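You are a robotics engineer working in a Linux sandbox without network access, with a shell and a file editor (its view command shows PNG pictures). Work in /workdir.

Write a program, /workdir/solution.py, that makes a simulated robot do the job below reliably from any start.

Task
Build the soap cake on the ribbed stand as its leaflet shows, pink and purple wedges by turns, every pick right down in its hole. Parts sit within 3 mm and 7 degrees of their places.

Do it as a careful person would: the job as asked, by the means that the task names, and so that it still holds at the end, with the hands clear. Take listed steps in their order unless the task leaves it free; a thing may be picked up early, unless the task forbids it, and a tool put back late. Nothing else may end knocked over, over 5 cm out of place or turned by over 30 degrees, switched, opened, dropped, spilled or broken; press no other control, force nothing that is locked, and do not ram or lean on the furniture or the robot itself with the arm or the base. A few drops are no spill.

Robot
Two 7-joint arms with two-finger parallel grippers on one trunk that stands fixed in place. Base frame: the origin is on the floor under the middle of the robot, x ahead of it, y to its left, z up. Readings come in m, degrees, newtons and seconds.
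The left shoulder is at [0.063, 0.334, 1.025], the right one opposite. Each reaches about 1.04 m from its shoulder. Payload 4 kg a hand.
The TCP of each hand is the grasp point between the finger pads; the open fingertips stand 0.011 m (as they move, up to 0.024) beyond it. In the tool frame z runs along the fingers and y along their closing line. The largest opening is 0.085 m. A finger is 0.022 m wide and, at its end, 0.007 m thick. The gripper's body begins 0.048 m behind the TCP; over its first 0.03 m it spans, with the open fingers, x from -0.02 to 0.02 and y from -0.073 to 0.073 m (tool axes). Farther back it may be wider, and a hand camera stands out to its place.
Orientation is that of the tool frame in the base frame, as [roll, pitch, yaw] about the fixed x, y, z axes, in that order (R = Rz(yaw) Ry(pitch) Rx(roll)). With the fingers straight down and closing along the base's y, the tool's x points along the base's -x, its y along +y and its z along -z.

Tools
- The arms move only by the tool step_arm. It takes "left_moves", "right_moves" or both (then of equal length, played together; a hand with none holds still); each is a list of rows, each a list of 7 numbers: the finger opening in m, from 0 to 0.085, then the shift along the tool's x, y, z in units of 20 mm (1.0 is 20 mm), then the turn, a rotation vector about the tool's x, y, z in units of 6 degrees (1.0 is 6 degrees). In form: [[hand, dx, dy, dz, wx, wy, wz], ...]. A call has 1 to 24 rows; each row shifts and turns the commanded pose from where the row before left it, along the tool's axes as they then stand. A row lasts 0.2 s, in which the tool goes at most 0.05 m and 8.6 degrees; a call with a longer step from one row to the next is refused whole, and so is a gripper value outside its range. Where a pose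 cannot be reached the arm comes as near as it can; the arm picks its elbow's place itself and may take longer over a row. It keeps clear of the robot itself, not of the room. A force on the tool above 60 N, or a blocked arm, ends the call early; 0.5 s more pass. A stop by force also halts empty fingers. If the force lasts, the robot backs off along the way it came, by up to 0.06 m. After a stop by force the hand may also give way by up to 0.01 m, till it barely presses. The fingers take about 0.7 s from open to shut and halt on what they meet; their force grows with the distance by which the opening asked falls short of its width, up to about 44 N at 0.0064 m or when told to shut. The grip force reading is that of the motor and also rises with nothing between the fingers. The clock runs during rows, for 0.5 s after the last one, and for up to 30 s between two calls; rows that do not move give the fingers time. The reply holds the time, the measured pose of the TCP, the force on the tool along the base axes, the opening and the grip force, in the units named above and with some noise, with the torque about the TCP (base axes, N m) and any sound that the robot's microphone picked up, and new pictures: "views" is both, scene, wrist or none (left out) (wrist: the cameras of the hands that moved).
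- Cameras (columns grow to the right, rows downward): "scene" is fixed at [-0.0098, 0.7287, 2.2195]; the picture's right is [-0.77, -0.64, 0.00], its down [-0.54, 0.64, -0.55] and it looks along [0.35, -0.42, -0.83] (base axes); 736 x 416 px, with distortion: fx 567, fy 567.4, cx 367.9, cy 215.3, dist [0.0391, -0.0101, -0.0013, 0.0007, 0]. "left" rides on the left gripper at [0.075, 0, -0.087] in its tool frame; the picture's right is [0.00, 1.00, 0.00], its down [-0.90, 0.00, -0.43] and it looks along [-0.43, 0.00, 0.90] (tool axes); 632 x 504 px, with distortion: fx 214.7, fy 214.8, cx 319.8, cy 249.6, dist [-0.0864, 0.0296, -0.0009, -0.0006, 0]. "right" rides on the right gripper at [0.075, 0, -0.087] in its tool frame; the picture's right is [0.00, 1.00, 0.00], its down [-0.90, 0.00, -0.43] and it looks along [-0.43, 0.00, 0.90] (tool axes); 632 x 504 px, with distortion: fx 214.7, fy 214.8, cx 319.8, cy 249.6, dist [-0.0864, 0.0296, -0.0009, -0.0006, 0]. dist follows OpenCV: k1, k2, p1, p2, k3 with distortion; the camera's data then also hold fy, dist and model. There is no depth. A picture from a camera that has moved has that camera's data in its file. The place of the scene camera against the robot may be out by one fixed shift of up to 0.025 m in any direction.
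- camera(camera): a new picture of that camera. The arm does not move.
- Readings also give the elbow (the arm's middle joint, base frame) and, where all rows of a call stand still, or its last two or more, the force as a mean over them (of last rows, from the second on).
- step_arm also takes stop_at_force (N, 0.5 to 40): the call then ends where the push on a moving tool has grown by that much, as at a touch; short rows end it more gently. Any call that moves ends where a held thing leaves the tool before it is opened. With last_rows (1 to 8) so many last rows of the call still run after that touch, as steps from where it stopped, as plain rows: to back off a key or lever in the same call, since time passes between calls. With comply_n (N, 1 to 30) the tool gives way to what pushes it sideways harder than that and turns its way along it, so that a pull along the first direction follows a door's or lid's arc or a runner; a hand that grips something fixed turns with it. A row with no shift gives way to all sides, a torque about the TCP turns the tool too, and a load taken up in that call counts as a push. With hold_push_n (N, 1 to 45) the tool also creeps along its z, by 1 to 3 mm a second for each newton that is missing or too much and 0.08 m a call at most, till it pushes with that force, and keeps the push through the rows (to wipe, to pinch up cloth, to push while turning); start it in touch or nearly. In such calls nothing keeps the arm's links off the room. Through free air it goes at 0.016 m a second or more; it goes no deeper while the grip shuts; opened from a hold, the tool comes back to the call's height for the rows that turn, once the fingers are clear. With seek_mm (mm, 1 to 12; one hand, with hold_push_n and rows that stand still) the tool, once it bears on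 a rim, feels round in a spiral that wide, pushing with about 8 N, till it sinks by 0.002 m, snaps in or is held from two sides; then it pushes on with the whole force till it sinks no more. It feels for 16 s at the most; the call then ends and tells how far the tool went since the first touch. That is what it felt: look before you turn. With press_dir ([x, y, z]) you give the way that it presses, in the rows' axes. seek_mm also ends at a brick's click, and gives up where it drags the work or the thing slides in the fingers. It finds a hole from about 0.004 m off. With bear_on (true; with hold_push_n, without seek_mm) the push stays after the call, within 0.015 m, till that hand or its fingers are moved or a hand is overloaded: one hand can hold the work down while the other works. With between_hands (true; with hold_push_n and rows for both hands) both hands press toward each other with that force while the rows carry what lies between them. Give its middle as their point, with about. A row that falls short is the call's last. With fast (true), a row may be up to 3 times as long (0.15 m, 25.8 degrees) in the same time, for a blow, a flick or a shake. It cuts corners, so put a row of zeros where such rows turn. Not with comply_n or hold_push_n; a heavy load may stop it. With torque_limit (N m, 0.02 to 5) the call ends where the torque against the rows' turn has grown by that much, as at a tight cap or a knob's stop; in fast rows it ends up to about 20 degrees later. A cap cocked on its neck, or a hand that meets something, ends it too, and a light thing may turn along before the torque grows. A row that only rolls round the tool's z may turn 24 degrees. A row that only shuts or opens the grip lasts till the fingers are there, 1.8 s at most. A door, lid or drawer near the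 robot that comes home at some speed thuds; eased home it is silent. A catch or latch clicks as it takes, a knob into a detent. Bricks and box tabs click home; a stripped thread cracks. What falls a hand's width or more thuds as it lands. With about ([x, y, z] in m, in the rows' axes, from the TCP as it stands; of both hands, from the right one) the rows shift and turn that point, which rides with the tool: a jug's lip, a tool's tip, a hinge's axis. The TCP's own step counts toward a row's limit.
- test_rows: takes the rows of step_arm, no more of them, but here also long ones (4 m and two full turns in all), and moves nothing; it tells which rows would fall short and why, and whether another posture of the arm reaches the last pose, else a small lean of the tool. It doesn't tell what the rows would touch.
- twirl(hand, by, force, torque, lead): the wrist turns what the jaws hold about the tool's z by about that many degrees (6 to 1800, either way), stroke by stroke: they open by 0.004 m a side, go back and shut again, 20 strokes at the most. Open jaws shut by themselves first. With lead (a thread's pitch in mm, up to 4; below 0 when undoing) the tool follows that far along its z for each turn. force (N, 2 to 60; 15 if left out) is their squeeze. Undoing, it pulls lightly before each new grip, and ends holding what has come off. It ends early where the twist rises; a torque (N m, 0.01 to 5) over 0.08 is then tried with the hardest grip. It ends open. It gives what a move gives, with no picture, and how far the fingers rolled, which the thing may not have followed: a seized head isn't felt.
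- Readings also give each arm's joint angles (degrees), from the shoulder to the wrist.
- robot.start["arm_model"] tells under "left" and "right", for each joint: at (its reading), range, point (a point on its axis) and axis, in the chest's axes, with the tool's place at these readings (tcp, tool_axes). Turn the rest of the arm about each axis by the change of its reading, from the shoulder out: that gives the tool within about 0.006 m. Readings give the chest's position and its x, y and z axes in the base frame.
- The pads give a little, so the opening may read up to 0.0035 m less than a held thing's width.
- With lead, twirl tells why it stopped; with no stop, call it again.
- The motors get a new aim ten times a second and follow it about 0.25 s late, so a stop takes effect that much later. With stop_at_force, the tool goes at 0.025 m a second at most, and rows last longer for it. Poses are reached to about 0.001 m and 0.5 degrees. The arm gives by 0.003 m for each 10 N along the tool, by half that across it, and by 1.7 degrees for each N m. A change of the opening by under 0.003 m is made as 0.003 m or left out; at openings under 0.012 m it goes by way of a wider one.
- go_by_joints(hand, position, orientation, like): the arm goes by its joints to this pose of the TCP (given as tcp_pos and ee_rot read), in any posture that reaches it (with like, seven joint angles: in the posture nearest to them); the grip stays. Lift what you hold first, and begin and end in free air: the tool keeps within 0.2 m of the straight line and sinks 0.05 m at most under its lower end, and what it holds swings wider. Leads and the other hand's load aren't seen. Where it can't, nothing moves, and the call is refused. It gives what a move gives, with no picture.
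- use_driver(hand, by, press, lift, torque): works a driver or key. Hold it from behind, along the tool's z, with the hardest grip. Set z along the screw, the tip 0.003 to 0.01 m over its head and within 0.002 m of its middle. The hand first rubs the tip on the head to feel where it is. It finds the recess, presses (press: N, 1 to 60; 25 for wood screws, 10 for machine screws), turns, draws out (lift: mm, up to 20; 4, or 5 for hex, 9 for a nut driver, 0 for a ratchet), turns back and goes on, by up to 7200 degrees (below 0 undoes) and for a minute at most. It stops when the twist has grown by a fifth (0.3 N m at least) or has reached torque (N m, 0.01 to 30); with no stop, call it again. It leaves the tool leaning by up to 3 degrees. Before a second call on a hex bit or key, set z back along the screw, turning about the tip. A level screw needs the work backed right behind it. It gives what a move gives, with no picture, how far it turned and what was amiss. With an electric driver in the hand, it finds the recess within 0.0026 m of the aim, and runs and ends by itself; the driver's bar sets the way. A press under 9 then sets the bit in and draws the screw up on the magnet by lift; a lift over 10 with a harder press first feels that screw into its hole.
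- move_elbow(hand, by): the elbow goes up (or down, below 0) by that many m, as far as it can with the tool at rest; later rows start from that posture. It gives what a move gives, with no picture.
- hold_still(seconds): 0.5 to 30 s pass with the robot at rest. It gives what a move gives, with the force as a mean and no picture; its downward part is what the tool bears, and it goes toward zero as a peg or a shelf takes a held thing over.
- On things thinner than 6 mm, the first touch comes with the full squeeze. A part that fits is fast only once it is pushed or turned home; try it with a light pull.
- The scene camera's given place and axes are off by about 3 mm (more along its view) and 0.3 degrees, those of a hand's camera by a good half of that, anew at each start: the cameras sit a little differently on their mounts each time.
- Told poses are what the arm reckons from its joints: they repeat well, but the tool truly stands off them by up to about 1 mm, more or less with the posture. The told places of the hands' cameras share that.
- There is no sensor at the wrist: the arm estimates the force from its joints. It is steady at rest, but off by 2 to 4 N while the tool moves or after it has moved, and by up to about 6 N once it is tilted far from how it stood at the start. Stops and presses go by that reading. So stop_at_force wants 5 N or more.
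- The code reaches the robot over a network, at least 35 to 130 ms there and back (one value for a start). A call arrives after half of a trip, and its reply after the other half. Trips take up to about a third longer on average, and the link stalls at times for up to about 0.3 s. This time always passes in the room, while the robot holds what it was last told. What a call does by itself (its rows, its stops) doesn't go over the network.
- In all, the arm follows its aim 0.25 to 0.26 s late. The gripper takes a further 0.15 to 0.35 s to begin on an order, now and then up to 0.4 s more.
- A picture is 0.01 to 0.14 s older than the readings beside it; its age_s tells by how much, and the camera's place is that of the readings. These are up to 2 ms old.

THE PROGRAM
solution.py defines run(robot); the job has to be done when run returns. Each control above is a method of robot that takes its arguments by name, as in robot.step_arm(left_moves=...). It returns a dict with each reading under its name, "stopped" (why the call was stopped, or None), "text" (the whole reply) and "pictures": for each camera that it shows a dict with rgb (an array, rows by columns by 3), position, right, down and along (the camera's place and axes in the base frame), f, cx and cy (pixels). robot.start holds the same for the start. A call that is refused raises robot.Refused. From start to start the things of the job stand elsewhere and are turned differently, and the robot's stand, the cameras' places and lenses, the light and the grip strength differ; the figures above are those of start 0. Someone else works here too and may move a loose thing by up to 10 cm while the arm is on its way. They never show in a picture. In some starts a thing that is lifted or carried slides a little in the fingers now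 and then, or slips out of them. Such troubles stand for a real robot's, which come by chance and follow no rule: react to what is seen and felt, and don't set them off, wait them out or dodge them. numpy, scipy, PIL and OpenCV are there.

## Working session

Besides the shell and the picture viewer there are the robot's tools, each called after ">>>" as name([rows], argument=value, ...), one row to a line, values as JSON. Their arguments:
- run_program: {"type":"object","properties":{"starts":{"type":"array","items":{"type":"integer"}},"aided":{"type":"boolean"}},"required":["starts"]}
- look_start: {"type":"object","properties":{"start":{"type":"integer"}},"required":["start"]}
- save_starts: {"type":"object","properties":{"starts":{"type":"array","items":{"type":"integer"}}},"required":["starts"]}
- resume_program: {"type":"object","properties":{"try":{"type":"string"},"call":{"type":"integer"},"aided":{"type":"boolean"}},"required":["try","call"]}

Start 0 reads:
time_s: 0.0
left_tcp_pos: [0.515, 0.3255, 1.0574]
left_ee_rot: [-180.0, 0.1, -179.9]
left_force: [0.0, 0.0, 0.0]
left_wrist_torque: [0.0, 0.0, 0.0]
left_gripper_width: 0.0851
left_finger_force: 0.1
left_joint angles: [39.3, 28.3, 63.6, 81.1, -25.3, 85.7, -156.9]
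left_elbow: [0.2241, 0.2071, 1.3919]
right_tcp_pos: [0.4315, -0.1593, 1.0677]
right_ee_rot: [180.0, 0.0, 180.0]
right_force: [0.0, 0.0, 0.0]
right_wrist_torque: [0.0, 0.0, 0.0]
right_gripper_width: 0.0851
right_finger_force: 0.1
right_joint angles: [-7.3, 18.7, -44.3, 85.6, 13.1, 81.0, 142.5]
right_elbow: [0.1888, -0.3541, 1.4249]
chest position: [-0.0001, 0.0002, 1.0248]
chest axes: [[1.0, 0.0004, 0.0], [-0.0004, 1.0, 0.0], [0.0, 0.0, 1.0]]
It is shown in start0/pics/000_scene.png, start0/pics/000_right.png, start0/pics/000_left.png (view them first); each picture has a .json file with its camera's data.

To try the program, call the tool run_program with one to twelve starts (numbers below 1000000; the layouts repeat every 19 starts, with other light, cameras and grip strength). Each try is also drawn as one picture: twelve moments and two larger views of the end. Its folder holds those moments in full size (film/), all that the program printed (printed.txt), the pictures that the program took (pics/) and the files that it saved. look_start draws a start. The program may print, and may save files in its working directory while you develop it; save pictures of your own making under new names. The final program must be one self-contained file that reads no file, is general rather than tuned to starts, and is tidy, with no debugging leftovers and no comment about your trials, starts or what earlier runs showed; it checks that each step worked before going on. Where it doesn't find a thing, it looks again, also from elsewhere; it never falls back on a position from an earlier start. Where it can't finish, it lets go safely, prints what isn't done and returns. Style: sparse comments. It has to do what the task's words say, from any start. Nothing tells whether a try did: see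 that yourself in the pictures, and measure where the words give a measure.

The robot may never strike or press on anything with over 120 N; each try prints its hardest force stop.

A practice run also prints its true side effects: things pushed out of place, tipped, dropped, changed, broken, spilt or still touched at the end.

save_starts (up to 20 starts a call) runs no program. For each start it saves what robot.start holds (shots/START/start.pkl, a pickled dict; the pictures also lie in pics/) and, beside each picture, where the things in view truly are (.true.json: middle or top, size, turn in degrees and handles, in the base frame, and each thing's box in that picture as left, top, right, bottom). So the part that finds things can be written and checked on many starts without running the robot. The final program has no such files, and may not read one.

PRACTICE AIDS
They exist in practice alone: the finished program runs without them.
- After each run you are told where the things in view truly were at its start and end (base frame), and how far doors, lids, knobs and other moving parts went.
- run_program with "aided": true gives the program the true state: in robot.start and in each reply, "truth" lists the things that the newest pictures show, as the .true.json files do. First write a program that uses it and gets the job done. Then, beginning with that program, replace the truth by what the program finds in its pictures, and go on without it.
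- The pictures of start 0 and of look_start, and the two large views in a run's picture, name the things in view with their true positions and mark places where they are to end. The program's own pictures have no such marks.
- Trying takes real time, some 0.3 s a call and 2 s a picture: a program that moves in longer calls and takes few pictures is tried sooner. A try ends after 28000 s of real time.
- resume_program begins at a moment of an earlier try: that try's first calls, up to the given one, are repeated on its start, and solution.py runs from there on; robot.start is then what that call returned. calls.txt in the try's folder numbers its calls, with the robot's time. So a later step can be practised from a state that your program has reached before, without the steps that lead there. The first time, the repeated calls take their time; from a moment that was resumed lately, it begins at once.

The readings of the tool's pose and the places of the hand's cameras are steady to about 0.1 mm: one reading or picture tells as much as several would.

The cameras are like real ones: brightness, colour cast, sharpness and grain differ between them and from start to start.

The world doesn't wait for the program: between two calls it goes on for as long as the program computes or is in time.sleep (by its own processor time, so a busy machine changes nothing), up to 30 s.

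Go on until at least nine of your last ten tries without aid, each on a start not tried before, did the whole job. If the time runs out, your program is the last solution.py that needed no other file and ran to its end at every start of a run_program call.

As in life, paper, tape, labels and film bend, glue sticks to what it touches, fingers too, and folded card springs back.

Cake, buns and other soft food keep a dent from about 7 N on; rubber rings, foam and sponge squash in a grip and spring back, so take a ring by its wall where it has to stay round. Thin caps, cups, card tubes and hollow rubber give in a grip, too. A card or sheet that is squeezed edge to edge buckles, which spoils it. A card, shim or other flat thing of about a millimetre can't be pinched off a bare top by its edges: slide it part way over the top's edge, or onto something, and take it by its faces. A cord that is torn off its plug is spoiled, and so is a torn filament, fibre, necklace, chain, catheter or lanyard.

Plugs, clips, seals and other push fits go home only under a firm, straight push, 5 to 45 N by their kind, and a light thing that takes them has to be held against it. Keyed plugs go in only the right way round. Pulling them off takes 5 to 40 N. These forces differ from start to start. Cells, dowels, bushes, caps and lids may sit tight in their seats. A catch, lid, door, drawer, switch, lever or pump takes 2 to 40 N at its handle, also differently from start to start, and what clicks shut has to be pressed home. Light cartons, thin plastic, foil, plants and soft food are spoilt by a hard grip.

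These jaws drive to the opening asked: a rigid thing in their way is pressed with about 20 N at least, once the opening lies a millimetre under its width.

```bash
cd /workdir; ls -laR . | head -50; cat start0/pics/*.json; nproc; free -g
```

```text
.:
total 16
drwxr-xr-x  4 agent agent 4096 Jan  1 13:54 .
drwxr-xr-x 22 root  root  4096 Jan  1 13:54 ..
drwxr-xr-x  2 agent agent 4096 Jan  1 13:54 pics
drwxr-xr-x  3 agent agent 4096 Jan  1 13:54 start0

./pics:
total 8
drwxr-xr-x 2 agent agent 4096 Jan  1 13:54 .
drwxr-xr-x 4 agent agent 4096 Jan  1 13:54 ..

./start0:
total 12
drwxr-xr-x 3 agent agent 4096 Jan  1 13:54 .
drwxr-xr-x 4 agent agent 4096 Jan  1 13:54 ..
drwxr-xr-x 2 agent agent 4096 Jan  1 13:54 pics

./start0/pics:
total 1388
drwxr-xr-x 2 agent agent   4096 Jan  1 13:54 .
drwxr-xr-x 3 agent agent   4096 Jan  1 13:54 ..
-rw-r--r-- 1 agent agent    276 Jan  1  1970 000_left.json
-rw-r--r-- 1 agent agent 462315 Jan  1  1970 000_left.png
-rw-r--r-- 1 agent agent    276 Jan  1  1970 000_right.json
-rw-r--r-- 1 agent agent 476426 Jan  1  1970 000_right.png
-rw-r--r-- 1 agent agent    279 Jan  1  1970 000_scene.json
-rw-r--r-- 1 agent agent 455883 Jan  1  1970 000_scene.png
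{"position": [0.4391, 0.3257, 1.1435], "right": [-0.0038, 1.0, -0.0008], "down": [0.9015, 0.0038, 0.4328], "along": [0.4328, 0.0009, -0.9015], "f": 214.7, "cx": 319.8, "cy": 249.6, "fy": 214.8, "dist": [-0.0864, 0.0296, -0.0009, -0.0006, 0], "model": "radial", "age_s": 0.048}{"position": [0.3561, -0.1584, 1.1548], "right": [-0.0017, 1.0, -0.0007], "down": [0.9023, 0.0018, 0.4311], "along": [0.4311, 0.0001, -0.9023], "f": 214.7, "cx": 319.8, "cy": 249.6, "fy": 214.8, "dist": [-0.0864, 0.0296, -0.0009, -0.0006, 0], "model": "radial", "age_s": 0.04}{"position": [-0.0098, 0.7287, 2.2195], "right": [-0.7674, -0.6412, 0.0], "down": [-0.5352, 0.6406, -0.5507], "along": [0.3531, -0.4226, -0.8347], "f": 567.0, "cx": 367.9, "cy": 215.3, "fy": 567.4, "dist": [0.0391, -0.0101, -0.0013, 0.0007, 0], "model": "radial", "age_s": 0.107}2
               total        used        free      shared  buff/cache   available
Mem:               3           0           3           0           0           3
Swap:              0           0           0
```

View /workdir/start0/pics/000_scene.png

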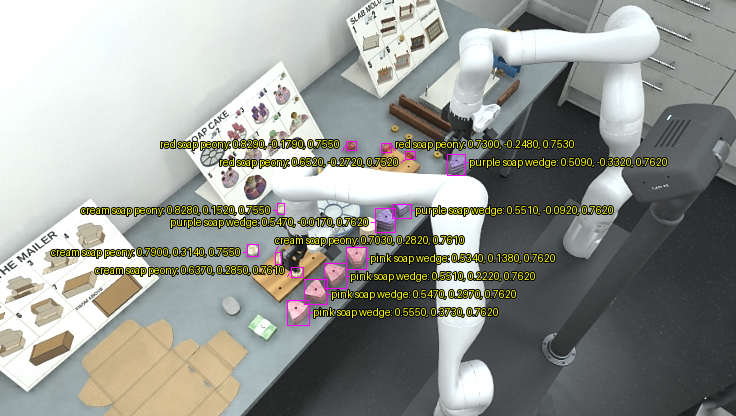

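View /workdir/start0/pics/000_right.png

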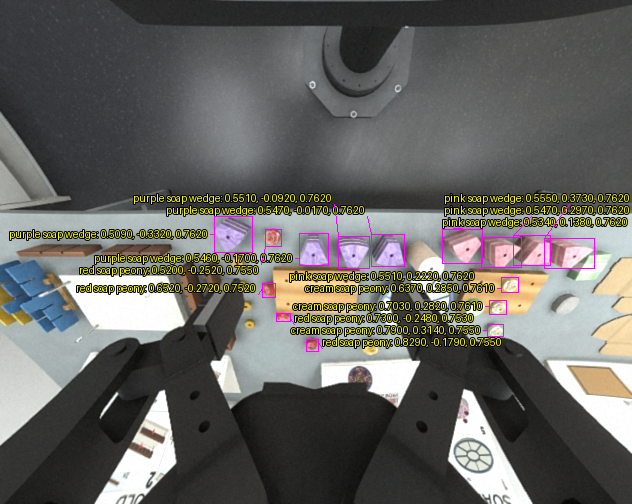

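View /workdir/start0/pics/000_left.png

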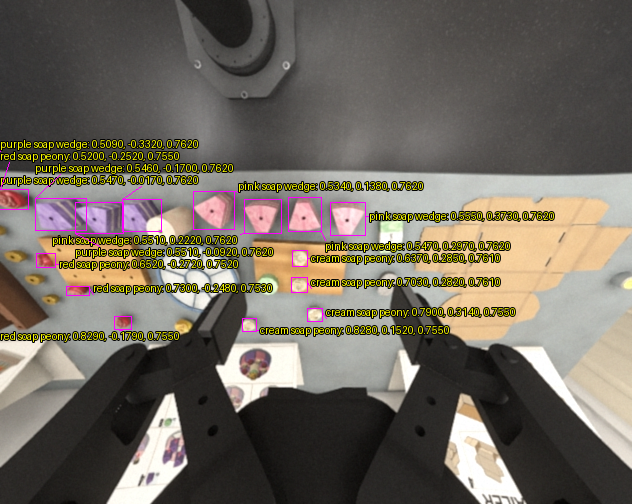

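>>> save_starts(starts=[0,1,2,3,4,5,6,7,8,9,10,11,12,13,14,15,16,17,18])

```text
shots/0: start.pkl, pics/000_scene.true.json, pics/000_right.true.json, pics/000_left.true.json
shots/1: start.pkl, pics/000_scene.true.json, pics/000_right.true.json, pics/000_left.true.json
shots/2: start.pkl, pics/000_scene.true.json, pics/000_right.true.json, pics/000_left.true.json
shots/3: start.pkl, pics/000_scene.true.json, pics/000_right.true.json, pics/000_left.true.json
shots/4: start.pkl, pics/000_scene.true.json, pics/000_right.true.json, pics/000_left.true.json
shots/5: start.pkl, pics/000_scene.true.json, pics/000_right.true.json, pics/000_left.true.json
shots/6: start.pkl, pics/000_scene.true.json, pics/000_right.true.json, pics/000_left.true.json
shots/7: start.pkl, pics/000_scene.true.json, pics/000_right.true.json, pics/000_left.true.json
shots/8: start.pkl, pics/000_scene.true.json, pics/000_right.true.json, pics/000_left.true.json
shots/9: start.pkl, pics/000_scene.true.json, pics/000_right.true.json, pics/000_left.true.json
shots/10: start.pkl, pics/000_scene.true.json, pics/000_right.true.json, pics/000_left.true.json
shots/11: start.pkl, pics/000_scene.true.json, pics/000_right.true.json, pics/000_left.true.json
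shots/12: start.pkl, pics/000_scene.true.json, pics/000_right.true.json, pics/000_left.true.json
shots/13: start.pkl, pics/000_scene.true.json, pics/000_right.true.json, pics/000_left.true.json
shots/14: start.pkl, pics/000_scene.true.json, pics/000_right.true.json, pics/000_left.true.json
shots/15: start.pkl, pics/000_scene.true.json, pics/000_right.true.json, pics/000_left.true.json
shots/16: start.pkl, pics/000_scene.true.json, pics/000_right.true.json, pics/000_left.true.json
shots/17: start.pkl, pics/000_scene.true.json, pics/000_right.true.json, pics/000_left.true.json
shots/18: start.pkl, pics/000_scene.true.json, pics/000_right.true.json, pics/000_left.true.json
```

>>> look_start(start=1)

```text
time_s: 0.0
left_tcp_pos: [0.4939, 0.2257, 1.0071]
left_ee_rot: [-179.9, 0.1, 180.0]
left_force: [0.0, 0.0, 0.0]
left_wrist_torque: [0.0, 0.0, 0.0]
left_gripper_width: 0.0852
left_finger_force: 0.0
left_joint angles: [-20.8, 30.1, -54.4, 86.9, 24.9, 75.7, 143.9]
left_elbow: [0.25, 0.4111, 1.3909]
right_tcp_pos: [0.5211, -0.2815, 1.0357]
right_ee_rot: [179.9, 0.1, -179.9]
right_force: [0.0, 0.0, 0.0]
right_wrist_torque: [0.0, 0.0, 0.0]
right_gripper_width: 0.0852
right_finger_force: 0.0
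right_joint angles: [-32.5, 39.3, -73.1, 79.6, 37.4, 87.5, 142.2]
right_elbow: [0.276, -0.4789, 1.3541]
chest position: [-0.0, 0.0002, 1.0246]
chest axes: [[1.0, 0.0004, 0.0], [-0.0004, 1.0, 0.0], [0.0, 0.0, 1.0]]
pictures: runs/002_start1/pics/000_scene.png, runs/002_start1/pics/000_right.png, runs/002_start1/pics/000_left.png
```

```bash
cd /workdir; ls -R shots/0 runs; cat shots/0/pics/000_scene.true.json; echo; cat shots/0/pics/000_right.true.json; python -c "
import pickle
d=pickle.load(open('shots/0/start.pkl','rb'))
for k,v in d.items():
    if k=='pictures':
        for c in v: print(c,{a:(b.shape if hasattr(b,'shape') else b) for a,b in v[c].items()})
    else: print(k,repr(v))
"; python -V; pip list 2>/dev/null
```

```text
runs:
002_start1

runs/002_start1:
pics

runs/002_start1/pics:
000_left.json
000_left.png
000_right.json
000_right.png
000_scene.json
000_scene.png

shots/0:
pics
start.pkl

shots/0/pics:
000_left.json
000_left.png
000_left.true.json
000_right.json
000_right.png
000_right.true.json
000_scene.json
000_scene.png
000_scene.true.json
{"time_s": 0.0, "things": [{"name": "pink soap wedge", "centre": [0.534, 0.138, 0.762], "size": [0.05, 0.058, 0.045], "yaw": -44.0, "tilt": 0, "foot_top_z": [0.74, 0.785], "box": [346, 247, 366, 269]}, {"name": "cream soap peony", "centre": [0.828, 0.152, 0.755], "size": [0.033, 0.033, 0.03], "yaw": -80.0, "tilt": 0, "foot_top_z": [0.74, 0.77], "box": [277, 203, 284, 214]}, {"name": "pink soap wedge", "centre": [0.551, 0.222, 0.762], "size": [0.05, 0.058, 0.045], "yaw": 178.0, "tilt": 0, "foot_top_z": [0.74, 0.785], "box": [324, 263, 346, 288]}, {"name": "cream soap peony", "centre": [0.637, 0.285, 0.761], "size": [0.033, 0.033, 0.03], "yaw": -23.0, "tilt": 0, "foot_top_z": [0.746, 0.776], "box": [291, 267, 303, 277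]}, {"name": "pink soap wedge", "centre": [0.547, 0.297, 0.762], "size": [0.05, 0.058, 0.045], "yaw": 3.0, "tilt": 0, "foot_top_z": [0.74, 0.785], "box": [304, 279, 327, 304]}, {"name": "cream soap peony", "centre": [0.79, 0.314, 0.755], "size": [0.033, 0.033, 0.03], "yaw": -73.0, "tilt": 0, "foot_top_z": [0.74, 0.77], "box": [247, 244, 258, 256]}, {"name": "pink soap wedge", "centre": [0.555, 0.373, 0.762], "size": [0.05, 0.058, 0.045], "yaw": 176.0, "tilt": 0, "foot_top_z": [0.74, 0.785], "box": [287, 300, 309, 325]}, {"name": "cream soap peony", "centre": [0.703, 0.282, 0.761], "size": [0.033, 0.033, 0.03], "yaw": 117.0, "tilt": 0, "foot_top_z": [0.746, 0.776], "box": [275, 252, 281, 264]}, {"name": "purple soap wedge", "centre": [0.547, -0.017, 0.762], "size": [0.05, 0.058, 0.045], "yaw": -2.0, "tilt": 0, "foot_top_z": [0.74, 0.785], "box": [375, 208, 395, 232]}, {"name": "red soap peony", "centre": [0.73, -0.248, 0.753], "size": [0.033, 0.033, 0.03], "yaw": -45.0, "tilt": 42, "foot_top_z": [0.726, 0.779], "box": [381, 143, 391, 152]}, {"name": "purple soap wedge", "centre": [0.551, -0.092, 0.762], "size": [0.05, 0.058, 0.045], "yaw": 178.0, "tilt": 0, "foot_top_z": [0.74, 0.785], "box": [392, 204, 411, 218]}, {"name": "red soap peony", "centre": [0.652, -0.272, 0.752], "size": [0.033, 0.033, 0.03], "yaw": 26.0, "tilt": 40, "foot_top_z": [0.726, 0.778], "box": [405, 151, 415, 159]}, {"name": "purple soap wedge", "centre": [0.546, -0.17, 0.762], "size": [0.05, 0.058, 0.045], "yaw": 1.0, "tilt": 0, "foot_top_z": [0.74, 0.785]}, {"name": "red soap peony", "centre": [0.52, -0.252, 0.755], "size": [0.033, 0.033, 0.03], "yaw": 108.0, "tilt": 0, "foot_top_z": [0.74, 0.77]}, {"name": "purple soap wedge", "centre": [0.509, -0.332, 0.762], "size": [0.05, 0.058, 0.045], "yaw":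 40.0, "tilt": 0, "foot_top_z": [0.74, 0.785], "box": [447, 154, 465, 175]}, {"name": "red soap peony", "centre": [0.829, -0.179, 0.755], "size": [0.033, 0.033, 0.03], "yaw": 88.0, "tilt": 0, "foot_top_z": [0.74, 0.77], "box": [346, 141, 356, 150]}]}
{"time_s": 0.0, "things": [{"name": "pink soap wedge", "centre": [0.534, 0.138, 0.762], "size": [0.05, 0.058, 0.045], "yaw": -44.0, "tilt": 0, "foot_top_z": [0.74, 0.785], "box": [442, 229, 482, 263]}, {"name": "cream soap peony", "centre": [0.828, 0.152, 0.755], "size": [0.033, 0.033, 0.03], "yaw": -80.0, "tilt": 0, "foot_top_z": [0.74, 0.77]}, {"name": "pink soap wedge", "centre": [0.551, 0.222, 0.762], "size": [0.05, 0.058, 0.045], "yaw": 178.0, "tilt": 0, "foot_top_z": [0.74, 0.785], "box": [481, 237, 521, 267]}, {"name": "cream soap peony", "centre": [0.637, 0.285, 0.761], "size": [0.033, 0.033, 0.03], "yaw": -23.0, "tilt": 0, "foot_top_z": [0.746, 0.776], "box": [501, 277, 518, 292]}, {"name": "pink soap wedge", "centre": [0.547, 0.297, 0.762], "size": [0.05, 0.058, 0.045], "yaw": 3.0, "tilt": 0, "foot_top_z": [0.74, 0.785], "box": [513, 235, 550, 265]}, {"name": "cream soap peony", "centre": [0.79, 0.314, 0.755], "size": [0.033, 0.033, 0.03], "yaw": -73.0, "tilt": 0, "foot_top_z": [0.74, 0.77], "box": [487, 324, 503, 336]}, {"name": "pink soap wedge", "centre": [0.555, 0.373, 0.762], "size": [0.05, 0.058, 0.045], "yaw": 176.0, "tilt": 0, "foot_top_z": [0.74, 0.785], "box": [544, 238, 594, 268]}, {"name": "cream soap peony", "centre": [0.703, 0.282, 0.761], "size": [0.033, 0.033, 0.03], "yaw": 117.0, "tilt": 0, "foot_top_z": [0.746, 0.776], "box": [489, 300, 506, 314]}, {"name": "purple soap wedge", "centre": [0.547, -0.017, 0.762], "size": [0.05, 0.058, 0.045], "yaw": -2.0, "tilt": 0, "foot_top_z": [0.74, 0.785], "box":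 [371, 234, 404, 266]}, {"name": "red soap peony", "centre": [0.73, -0.248, 0.753], "size": [0.033, 0.033, 0.03], "yaw": -45.0, "tilt": 42, "foot_top_z": [0.726, 0.779], "box": [276, 313, 290, 321]}, {"name": "purple soap wedge", "centre": [0.551, -0.092, 0.762], "size": [0.05, 0.058, 0.045], "yaw": 178.0, "tilt": 0, "foot_top_z": [0.74, 0.785], "box": [338, 236, 369, 268]}, {"name": "red soap peony", "centre": [0.652, -0.272, 0.752], "size": [0.033, 0.033, 0.03], "yaw": 26.0, "tilt": 40, "foot_top_z": [0.726, 0.778], "box": [262, 283, 275, 297]}, {"name": "purple soap wedge", "centre": [0.546, -0.17, 0.762], "size": [0.05, 0.058, 0.045], "yaw": 1.0, "tilt": 0, "foot_top_z": [0.74, 0.785], "box": [299, 233, 328, 265]}, {"name": "red soap peony", "centre": [0.52, -0.252, 0.755], "size": [0.033, 0.033, 0.03], "yaw": 108.0, "tilt": 0, "foot_top_z": [0.74, 0.77], "box": [265, 229, 281, 246]}, {"name": "purple soap wedge", "centre": [0.509, -0.332, 0.762], "size": [0.05, 0.058, 0.045], "yaw": 40.0, "tilt": 0, "foot_top_z": [0.74, 0.785], "box": [214, 216, 252, 252]}, {"name": "red soap peony", "centre": [0.829, -0.179, 0.755], "size": [0.033, 0.033, 0.03], "yaw": 88.0, "tilt": 0, "foot_top_z": [0.74, 0.77], "box": [306, 339, 318, 351]}]}stopped None
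text 'time_s: 0.0\nleft_tcp_pos: [0.515, 0.3255, 1.0574]\nleft_ee_rot: [-180.0, 0.1, -179.9]\nleft_force: [0.0, 0.0, 0.0]\nleft_wrist_torque: [0.0, 0.0, 0.0]\nleft_gripper_width: 0.0851\nleft_finger_force: 0.1\nleft_joint angles: [39.3, 28.3, 63.6, 81.1, -25.3, 85.7, -156.9]\nleft_elbow: [0.2241, 0.2071, 1.3919]\nright_tcp_pos: [0.4315, -0.1593, 1.0677]\nright_ee_rot: [180.0, 0.0, 180.0]\nright_force: [0.0, 0.0, 0.0]\nright_wrist_torque: [0.0, 0.0, 0.0]\nright_gripper_width: 0.0851\nright_finger_force: 0.1\nright_joint angles: [-7.3, 18.7, -44.3, 85.6, 13.1, 81.0, 142.5]\nright_elbow: [0.1888, -0.3541, 1.4249]\nchest position: [-0.0001, 0.0002, 1.0248]\nchest axes: [[1.0, 0.0004, 0.0], [-0.0004, 1.0, 0.0], [0.0, 0.0, 1.0]]'
time_s 0.0
left_tcp_pos [0.515, 0.3255, 1.0574]
left_ee_rot [-180.0, 0.1, -179.9]
left_force [0.0, 0.0, 0.0]
left_wrist_torque [0.0, 0.0, 0.0]
left_gripper_width 0.0851
left_finger_force 0.1
left_joint angles [39.3, 28.3, 63.6, 81.1, -25.3, 85.7, -156.9]
left_elbow [0.2241, 0.2071, 1.3919]
right_tcp_pos [0.4315, -0.1593, 1.0677]
right_ee_rot [180.0, 0.0, 180.0]
right_force [0.0, 0.0, 0.0]
right_wrist_torque [0.0, 0.0, 0.0]
right_gripper_width 0.0851
right_finger_force 0.1
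right_joint angles [-7.3, 18.7, -44.3, 85.6, 13.1, 81.0, 142.5]
right_elbow [0.1888, -0.3541, 1.4249]
chest position [-0.0001, 0.0002, 1.0248]
chest axes [[1.0, 0.0004, 0.0], [-0.0004, 1.0, 0.0], [0.0, 0.0, 1.0]]
scene {'position': (3,), 'right': (3,), 'down': (3,), 'along': (3,), 'f': 567.0, 'cx': 367.9, 'cy': 215.3, 'fy': 567.4, 'dist': (5,), 'model': 'radial', 'age_s': 0.107, 'rgb': (416, 736, 3)}
right {'position': (3,), 'right': (3,), 'down': (3,), 'along': (3,), 'f': 214.7, 'cx': 319.8, 'cy': 249.6, 'fy': 214.8, 'dist': (5,), 'model': 'radial', 'age_s': 0.04, 'rgb': (504, 632, 3)}
left {'position': (3,), 'right': (3,), 'down': (3,), 'along': (3,), 'f': 214.7, 'cx': 319.8, 'cy': 249.6, 'fy': 214.8, 'dist': (5,), 'model': 'radial', 'age_s': 0.048, 'rgb': (504, 632, 3)}
arm_model {'left': {'at': [39.29, 28.34, 63.6, 81.12, -25.31, 85.73, -156.85], 'range': [[-175.0, 175.0], [-126.0, 126.0], [-175.0, 175.0], [2.0, 145.0], [-175.0, 175.0], [-117.0, 117.0], [-175.0, 175.0]], 'point': [[0.06, 0.33, -0.1284], [0.0634, 0.3342, 0.0], [0.1447, 0.2759, 0.1852], [0.2241, 0.2073, 0.3676], [0.4172, 0.2839, 0.3498], [0.5144, 0.3255, 0.3421], [0.5148, 0.3252, 0.1746]], 'axis': [[0.0, 0.0, -1.0], [0.6332, 0.774, 0.0], [0.3674, -0.3006, 0.8802], [-0.3286, 0.8433, 0.4252], [0.9164, 0.3937, -0.0727], [-0.3949, 0.9187, -0.0013], [0.0021, -0.0005, -1.0]], 'slides': [False, False, False, False, False, False, False], 'tcp': [0.5151, 0.3252, 0.0326], 'tool_axes': [[-1.0, -0.0019, -0.0021], [-0.0019, 1.0, -0.0005], [0.0021, -0.0005, -1.0]]}, 'right': {'at': [-7.31, 18.7, -44.27, 85.56, 13.1, 81.02, 142.53], 'range': [[-175.0, 175.0], [-126.0, 126.0], [-175.0, 175.0], [2.0, 145.0], [-175.0, 175.0], [-117.0, 117.0], [-175.0, 175.0]], 'point': [[0.06, -0.33, -0.1284], [0.0593, -0.3353, 0.0], [0.1254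, -0.3502, 0.1993], [0.1887, -0.3538, 0.4], [0.3485, -0.2234, 0.369], [0.4314, -0.1596, 0.3525], [0.4314, -0.1595, 0.185]], 'axis': [[0.0, 0.0, 1.0], [0.1272, 0.9919, 0.0], [-0.318, 0.0408, -0.9472], [-0.5647, 0.7944, 0.2238], [-0.7839, -0.601, 0.1557], [-0.6085, 0.7936, -0.0002], [-0.0004, -0.0001, 1.0]], 'slides': [False, False, False, False, False, False, False], 'tcp': [0.4315, -0.1594, 0.043], 'tool_axes': [[-1.0, -0.0001, -0.0004], [-0.0001, 1.0, 0.0001], [0.0004, 0.0001, -1.0]]}}
Python 3.13.15
```

View /workdir/runs/002_start1/pics/000_scene.png

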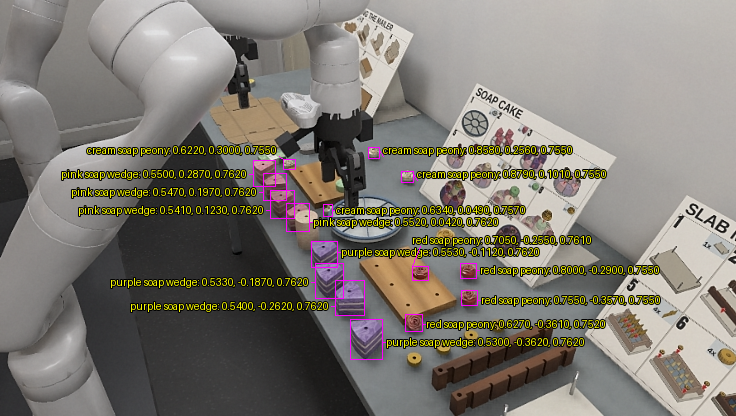

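```bash
cd /workdir; mkdir -p v; python -c "
import pickle,cv2,numpy as np
ims=[]
for s in range(19):
    d=pickle.load(open(f'shots/{s}/start.pkl','rb'))
    im=d['pictures']['scene']['rgb'][:,:,::-1].copy()
    print(s,im.shape,d['pictures']['scene']['position'],d['pictures']['scene']['f'],d['pictures']['left']['rgb'].shape,d['pictures']['left']['f'],d['pictures']['right']['f'],d['left_tcp_pos'],d['right_tcp_pos'],d['chest position'], d['left_joint angles'], d['right_joint angles'])
    im=cv2.resize(im,(736,416));cv2.putText(im,str(s),(10,30),0,1,(0,0,255),2)
    ims.append(im)
ims.append(ims[0]*0)
for k in range(4):
    a=ims[k*6:k*6+6]
    while len(a)<6:a.append(ims[-1])
    cv2.imwrite(f'v/sc{k}.png',np.vstack([np.hstack(a[i:i+2]) for i in (0,2,4)]))
"
```

```text
0 (416, 736, 3) [-0.0098  0.7287  2.2195] 567.0 (504, 632, 3) 214.7 214.7 [0.515, 0.3255, 1.0574] [0.4315, -0.1593, 1.0677] [-0.0001, 0.0002, 1.0248] [39.3, 28.3, 63.6, 81.1, -25.3, 85.7, -156.9] [-7.3, 18.7, -44.3, 85.6, 13.1, 81.0, 142.5]
1 (416, 736, 3) [ 0.2094 -1.0035  1.5375] 567.0 (504, 632, 3) 214.7 214.7 [0.4939, 0.2257, 1.0071] [0.5211, -0.2815, 1.0357] [-0.0, 0.0002, 1.0246] [-20.8, 30.1, -54.4, 86.9, 24.9, 75.7, 143.9] [-32.5, 39.3, -73.1, 79.6, 37.4, 87.5, 142.2]
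2 (416, 736, 3) [ 0.39  -0.787  1.435] 445.6 (504, 632, 3) 214.7 214.7 [0.5375, 0.0824, 1.0153] [0.486, -0.2448, 1.0063] [-0.0, 0.0002, 1.0248] [16.4, 34.6, -20.9, 66.5, 11.8, 80.9, 144.2] [-29.6, 34.3, -67.8, 89.2, 32.3, 78.3, 138.8]
3 (416, 736, 3) [ 0.5367 -0.6808  1.5311] 446.1 (504, 632, 3) 214.7 214.7 [0.515, 0.1735, 0.9995] [0.4184, -0.1916, 1.0696] [-0.0001, 0.0, 1.0248] [-5.5, 31.1, -40.2, 81.1, 20.2, 75.1, 144.1] [-16.6, 15.8, -49.2, 89.5, 12.1, 80.2, 146.4]
4 (416, 736, 3) [ 0.4116 -0.9611  1.7291] 567.0 (504, 632, 3) 214.7 214.7 [0.5343, 0.1003, 1.0037] [0.4505, -0.3041, 1.0674] [-0.0003, -0.0002, 1.0249] [9.8, 34.8, -29.5, 70.5, 16.6, 78.8, 141.9] [-47.1, 34.3, -86.6, 88.2, 34.2, 89.4, 140.9]
5 (416, 736, 3) [ 0.5169 -0.7366  1.4265] 420.2 (504, 632, 3) 214.7 214.7 [0.4966, 0.2212, 1.0477] [0.4358, -0.1457, 1.0901] [0.0001, -0.0002, 1.0248] [-15.3, 26.0, -46.0, 80.8, 18.7, 80.9, 149.4] [-1.9, 18.6, -39.6, 80.4, 11.8, 85.1, 142.8]
6 (416, 736, 3) [0.509  0.6976 1.4956] 467.7 (504, 632, 3) 214.7 214.7 [0.4969, 0.2194, 1.0027] [0.4903, -0.2358, 1.0239] [-0.0001, 0.0002, 1.0249] [-12.4, 26.8, -40.5, 86.8, 17.8, 73.0, 149.8] [-26.0, 31.6, -62.7, 85.8, 28.3, 79.6, 141.7]
7 (416, 736, 3) [ 0.2874 -0.0402  1.7183] 453.3 (504, 632, 3) 214.7 214.7 [0.5072, 0.1948, 1.023] [0.5004, -0.2124, 1.0567] [0.0001, 0.0002, 1.0248] [-6.9, 27.4, -37.5, 80.9, 16.7, 77.3, 148.7] [-16.6, 28.2, -51.7, 78.3, 21.9, 83.7, 146.0]
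8 (416, 736, 3) [ 0.317  -0.6794  1.4371] 449.7 (504, 632, 3) 214.7 214.7 [0.5208, 0.1549, 1.0072] [0.4796, -0.2553, 1.0548] [0.0, 0.0, 1.0248] [-2.6, 32.3, -40.1, 77.5, 20.7, 77.5, 142.5] [-33.7, 33.8, -75.3, 84.1, 32.6, 86.7, 139.3]
9 (416, 736, 3) [ 0.4247 -0.7733  1.358 ] 502.1 (504, 632, 3) 214.7 214.7 [0.4974, 0.2176, 1.0396] [0.419, -0.1888, 1.079] [-0.0, 0.0, 1.0248] [-5.5, 23.0, -29.5, 82.0, 11.3, 77.9, 155.6] [-14.2, 15.2, -46.4, 87.7, 11.0, 81.8, 147.2]
10 (416, 736, 3) [0.5089 0.7847 1.4381] 450.5 (504, 632, 3) 214.7 214.7 [0.4756, 0.2622, 1.0795] [0.5336, -0.1034, 1.0211] [-0.0002, 0.0, 1.0247] [139.6, -42.9, 83.4, 84.2, 43.3, 98.7, 129.5] [8.1, 34.6, -32.8, 68.5, 18.1, 81.8, 141.2]
11 (416, 736, 3) [0.4157 0.8514 1.3285] 492.5 (504, 632, 3) 214.7 214.7 [0.4341, 0.3273, 1.0733] [0.4561, -0.0579, 1.0032] [0.0, 0.0, 1.025] [-53.5, 33.6, -90.5, 90.2, 33.8, 90.1, 143.0] [20.7, 27.1, -21.5, 81.2, 10.1, 73.5, 137.0]
12 (416, 736, 3) [ 0.3811 -0.7813  1.4211] 431.5 (504, 632, 3) 214.7 214.7 [0.4333, 0.1538, 1.0859] [0.4403, -0.3178, 1.0415] [-0.0001, 0.0, 1.0247] [-8.3, 19.6, -47.9, 82.0, 14.5, 84.5, 140.7] [-50.7, 38.6, -91.7, 93.7, 38.5, 88.0, 137.2]
13 (416, 736, 3) [0.5819 0.7819 1.3573] 453.8 (504, 632, 3) 214.7 214.7 [0.476, 0.2621, 1.024] [0.4976, -0.2179, 1.0423] [-0.0, -0.0, 1.0248] [-29.7, 27.5, -59.6, 89.2, 24.1, 77.3, 147.5] [-22.6, 32.4, -62.9, 81.0, 28.6, 83.7, 140.4]
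14 (416, 736, 3) [ 0.4167 -0.6442  1.3619] 454.4 (504, 632, 3) 214.7 214.7 [0.4896, 0.3922, 1.0255] [0.4495, -0.0965, 1.0974] [0.0001, -0.0001, 1.0247] [36.6, 29.9, 71.4, 89.7, -28.5, 81.1, -143.1] [15.3, 21.3, -24.1, 72.6, 8.5, 87.8, 141.8]
15 (416, 736, 3) [0.3876 0.1045 1.7347] 360.6 (504, 632, 3) 214.7 214.7 [0.5164, 0.2924, 1.0191] [0.4913, -0.2329, 1.0087] [-0.0, -0.0001, 1.0248] [-34.9, 40.3, -74.3, 82.9, 38.8, 85.4, 141.5] [-25.1, 32.2, -61.4, 87.5, 28.7, 77.4, 141.0]
16 (416, 736, 3) [ 0.2556 -0.6188  1.3503] 509.0 (504, 632, 3) 214.7 214.7 [0.4626, 0.2845, 1.0611] [0.4429, -0.124, 1.0879] [-0.0, 0.0002, 1.0248] [-37.8, 25.9, -67.1, 86.8, 23.9, 83.1, 149.9] [5.9, 20.0, -33.0, 77.7, 10.8, 85.4, 141.9]
17 (416, 736, 3) [0.0041 1.0104 2.0804] 567.0 (504, 632, 3) 214.7 214.7 [0.5162, 0.3813, 1.089] [0.4377, -0.1415, 1.0443] [-0.0001, -0.0, 1.0248] [25.1, 24.6, 51.3, 74.9, -19.0, 89.2, -156.1] [0.2, 20.0, -36.9, 86.8, 12.2, 77.2, 141.9]
18 (416, 736, 3) [ 0.146  -0.7622  1.7631] 567.0 (504, 632, 3) 214.7 214.7 [0.4859, 0.2435, 1.0081] [0.4508, -0.091, 1.0653] [-0.0001, 0.0, 1.0249] [-10.0, 22.2, -30.6, 89.4, 11.7, 71.6, 157.6] [17.8, 21.8, -20.5, 77.2, 7.6, 82.2, 142.0]
```

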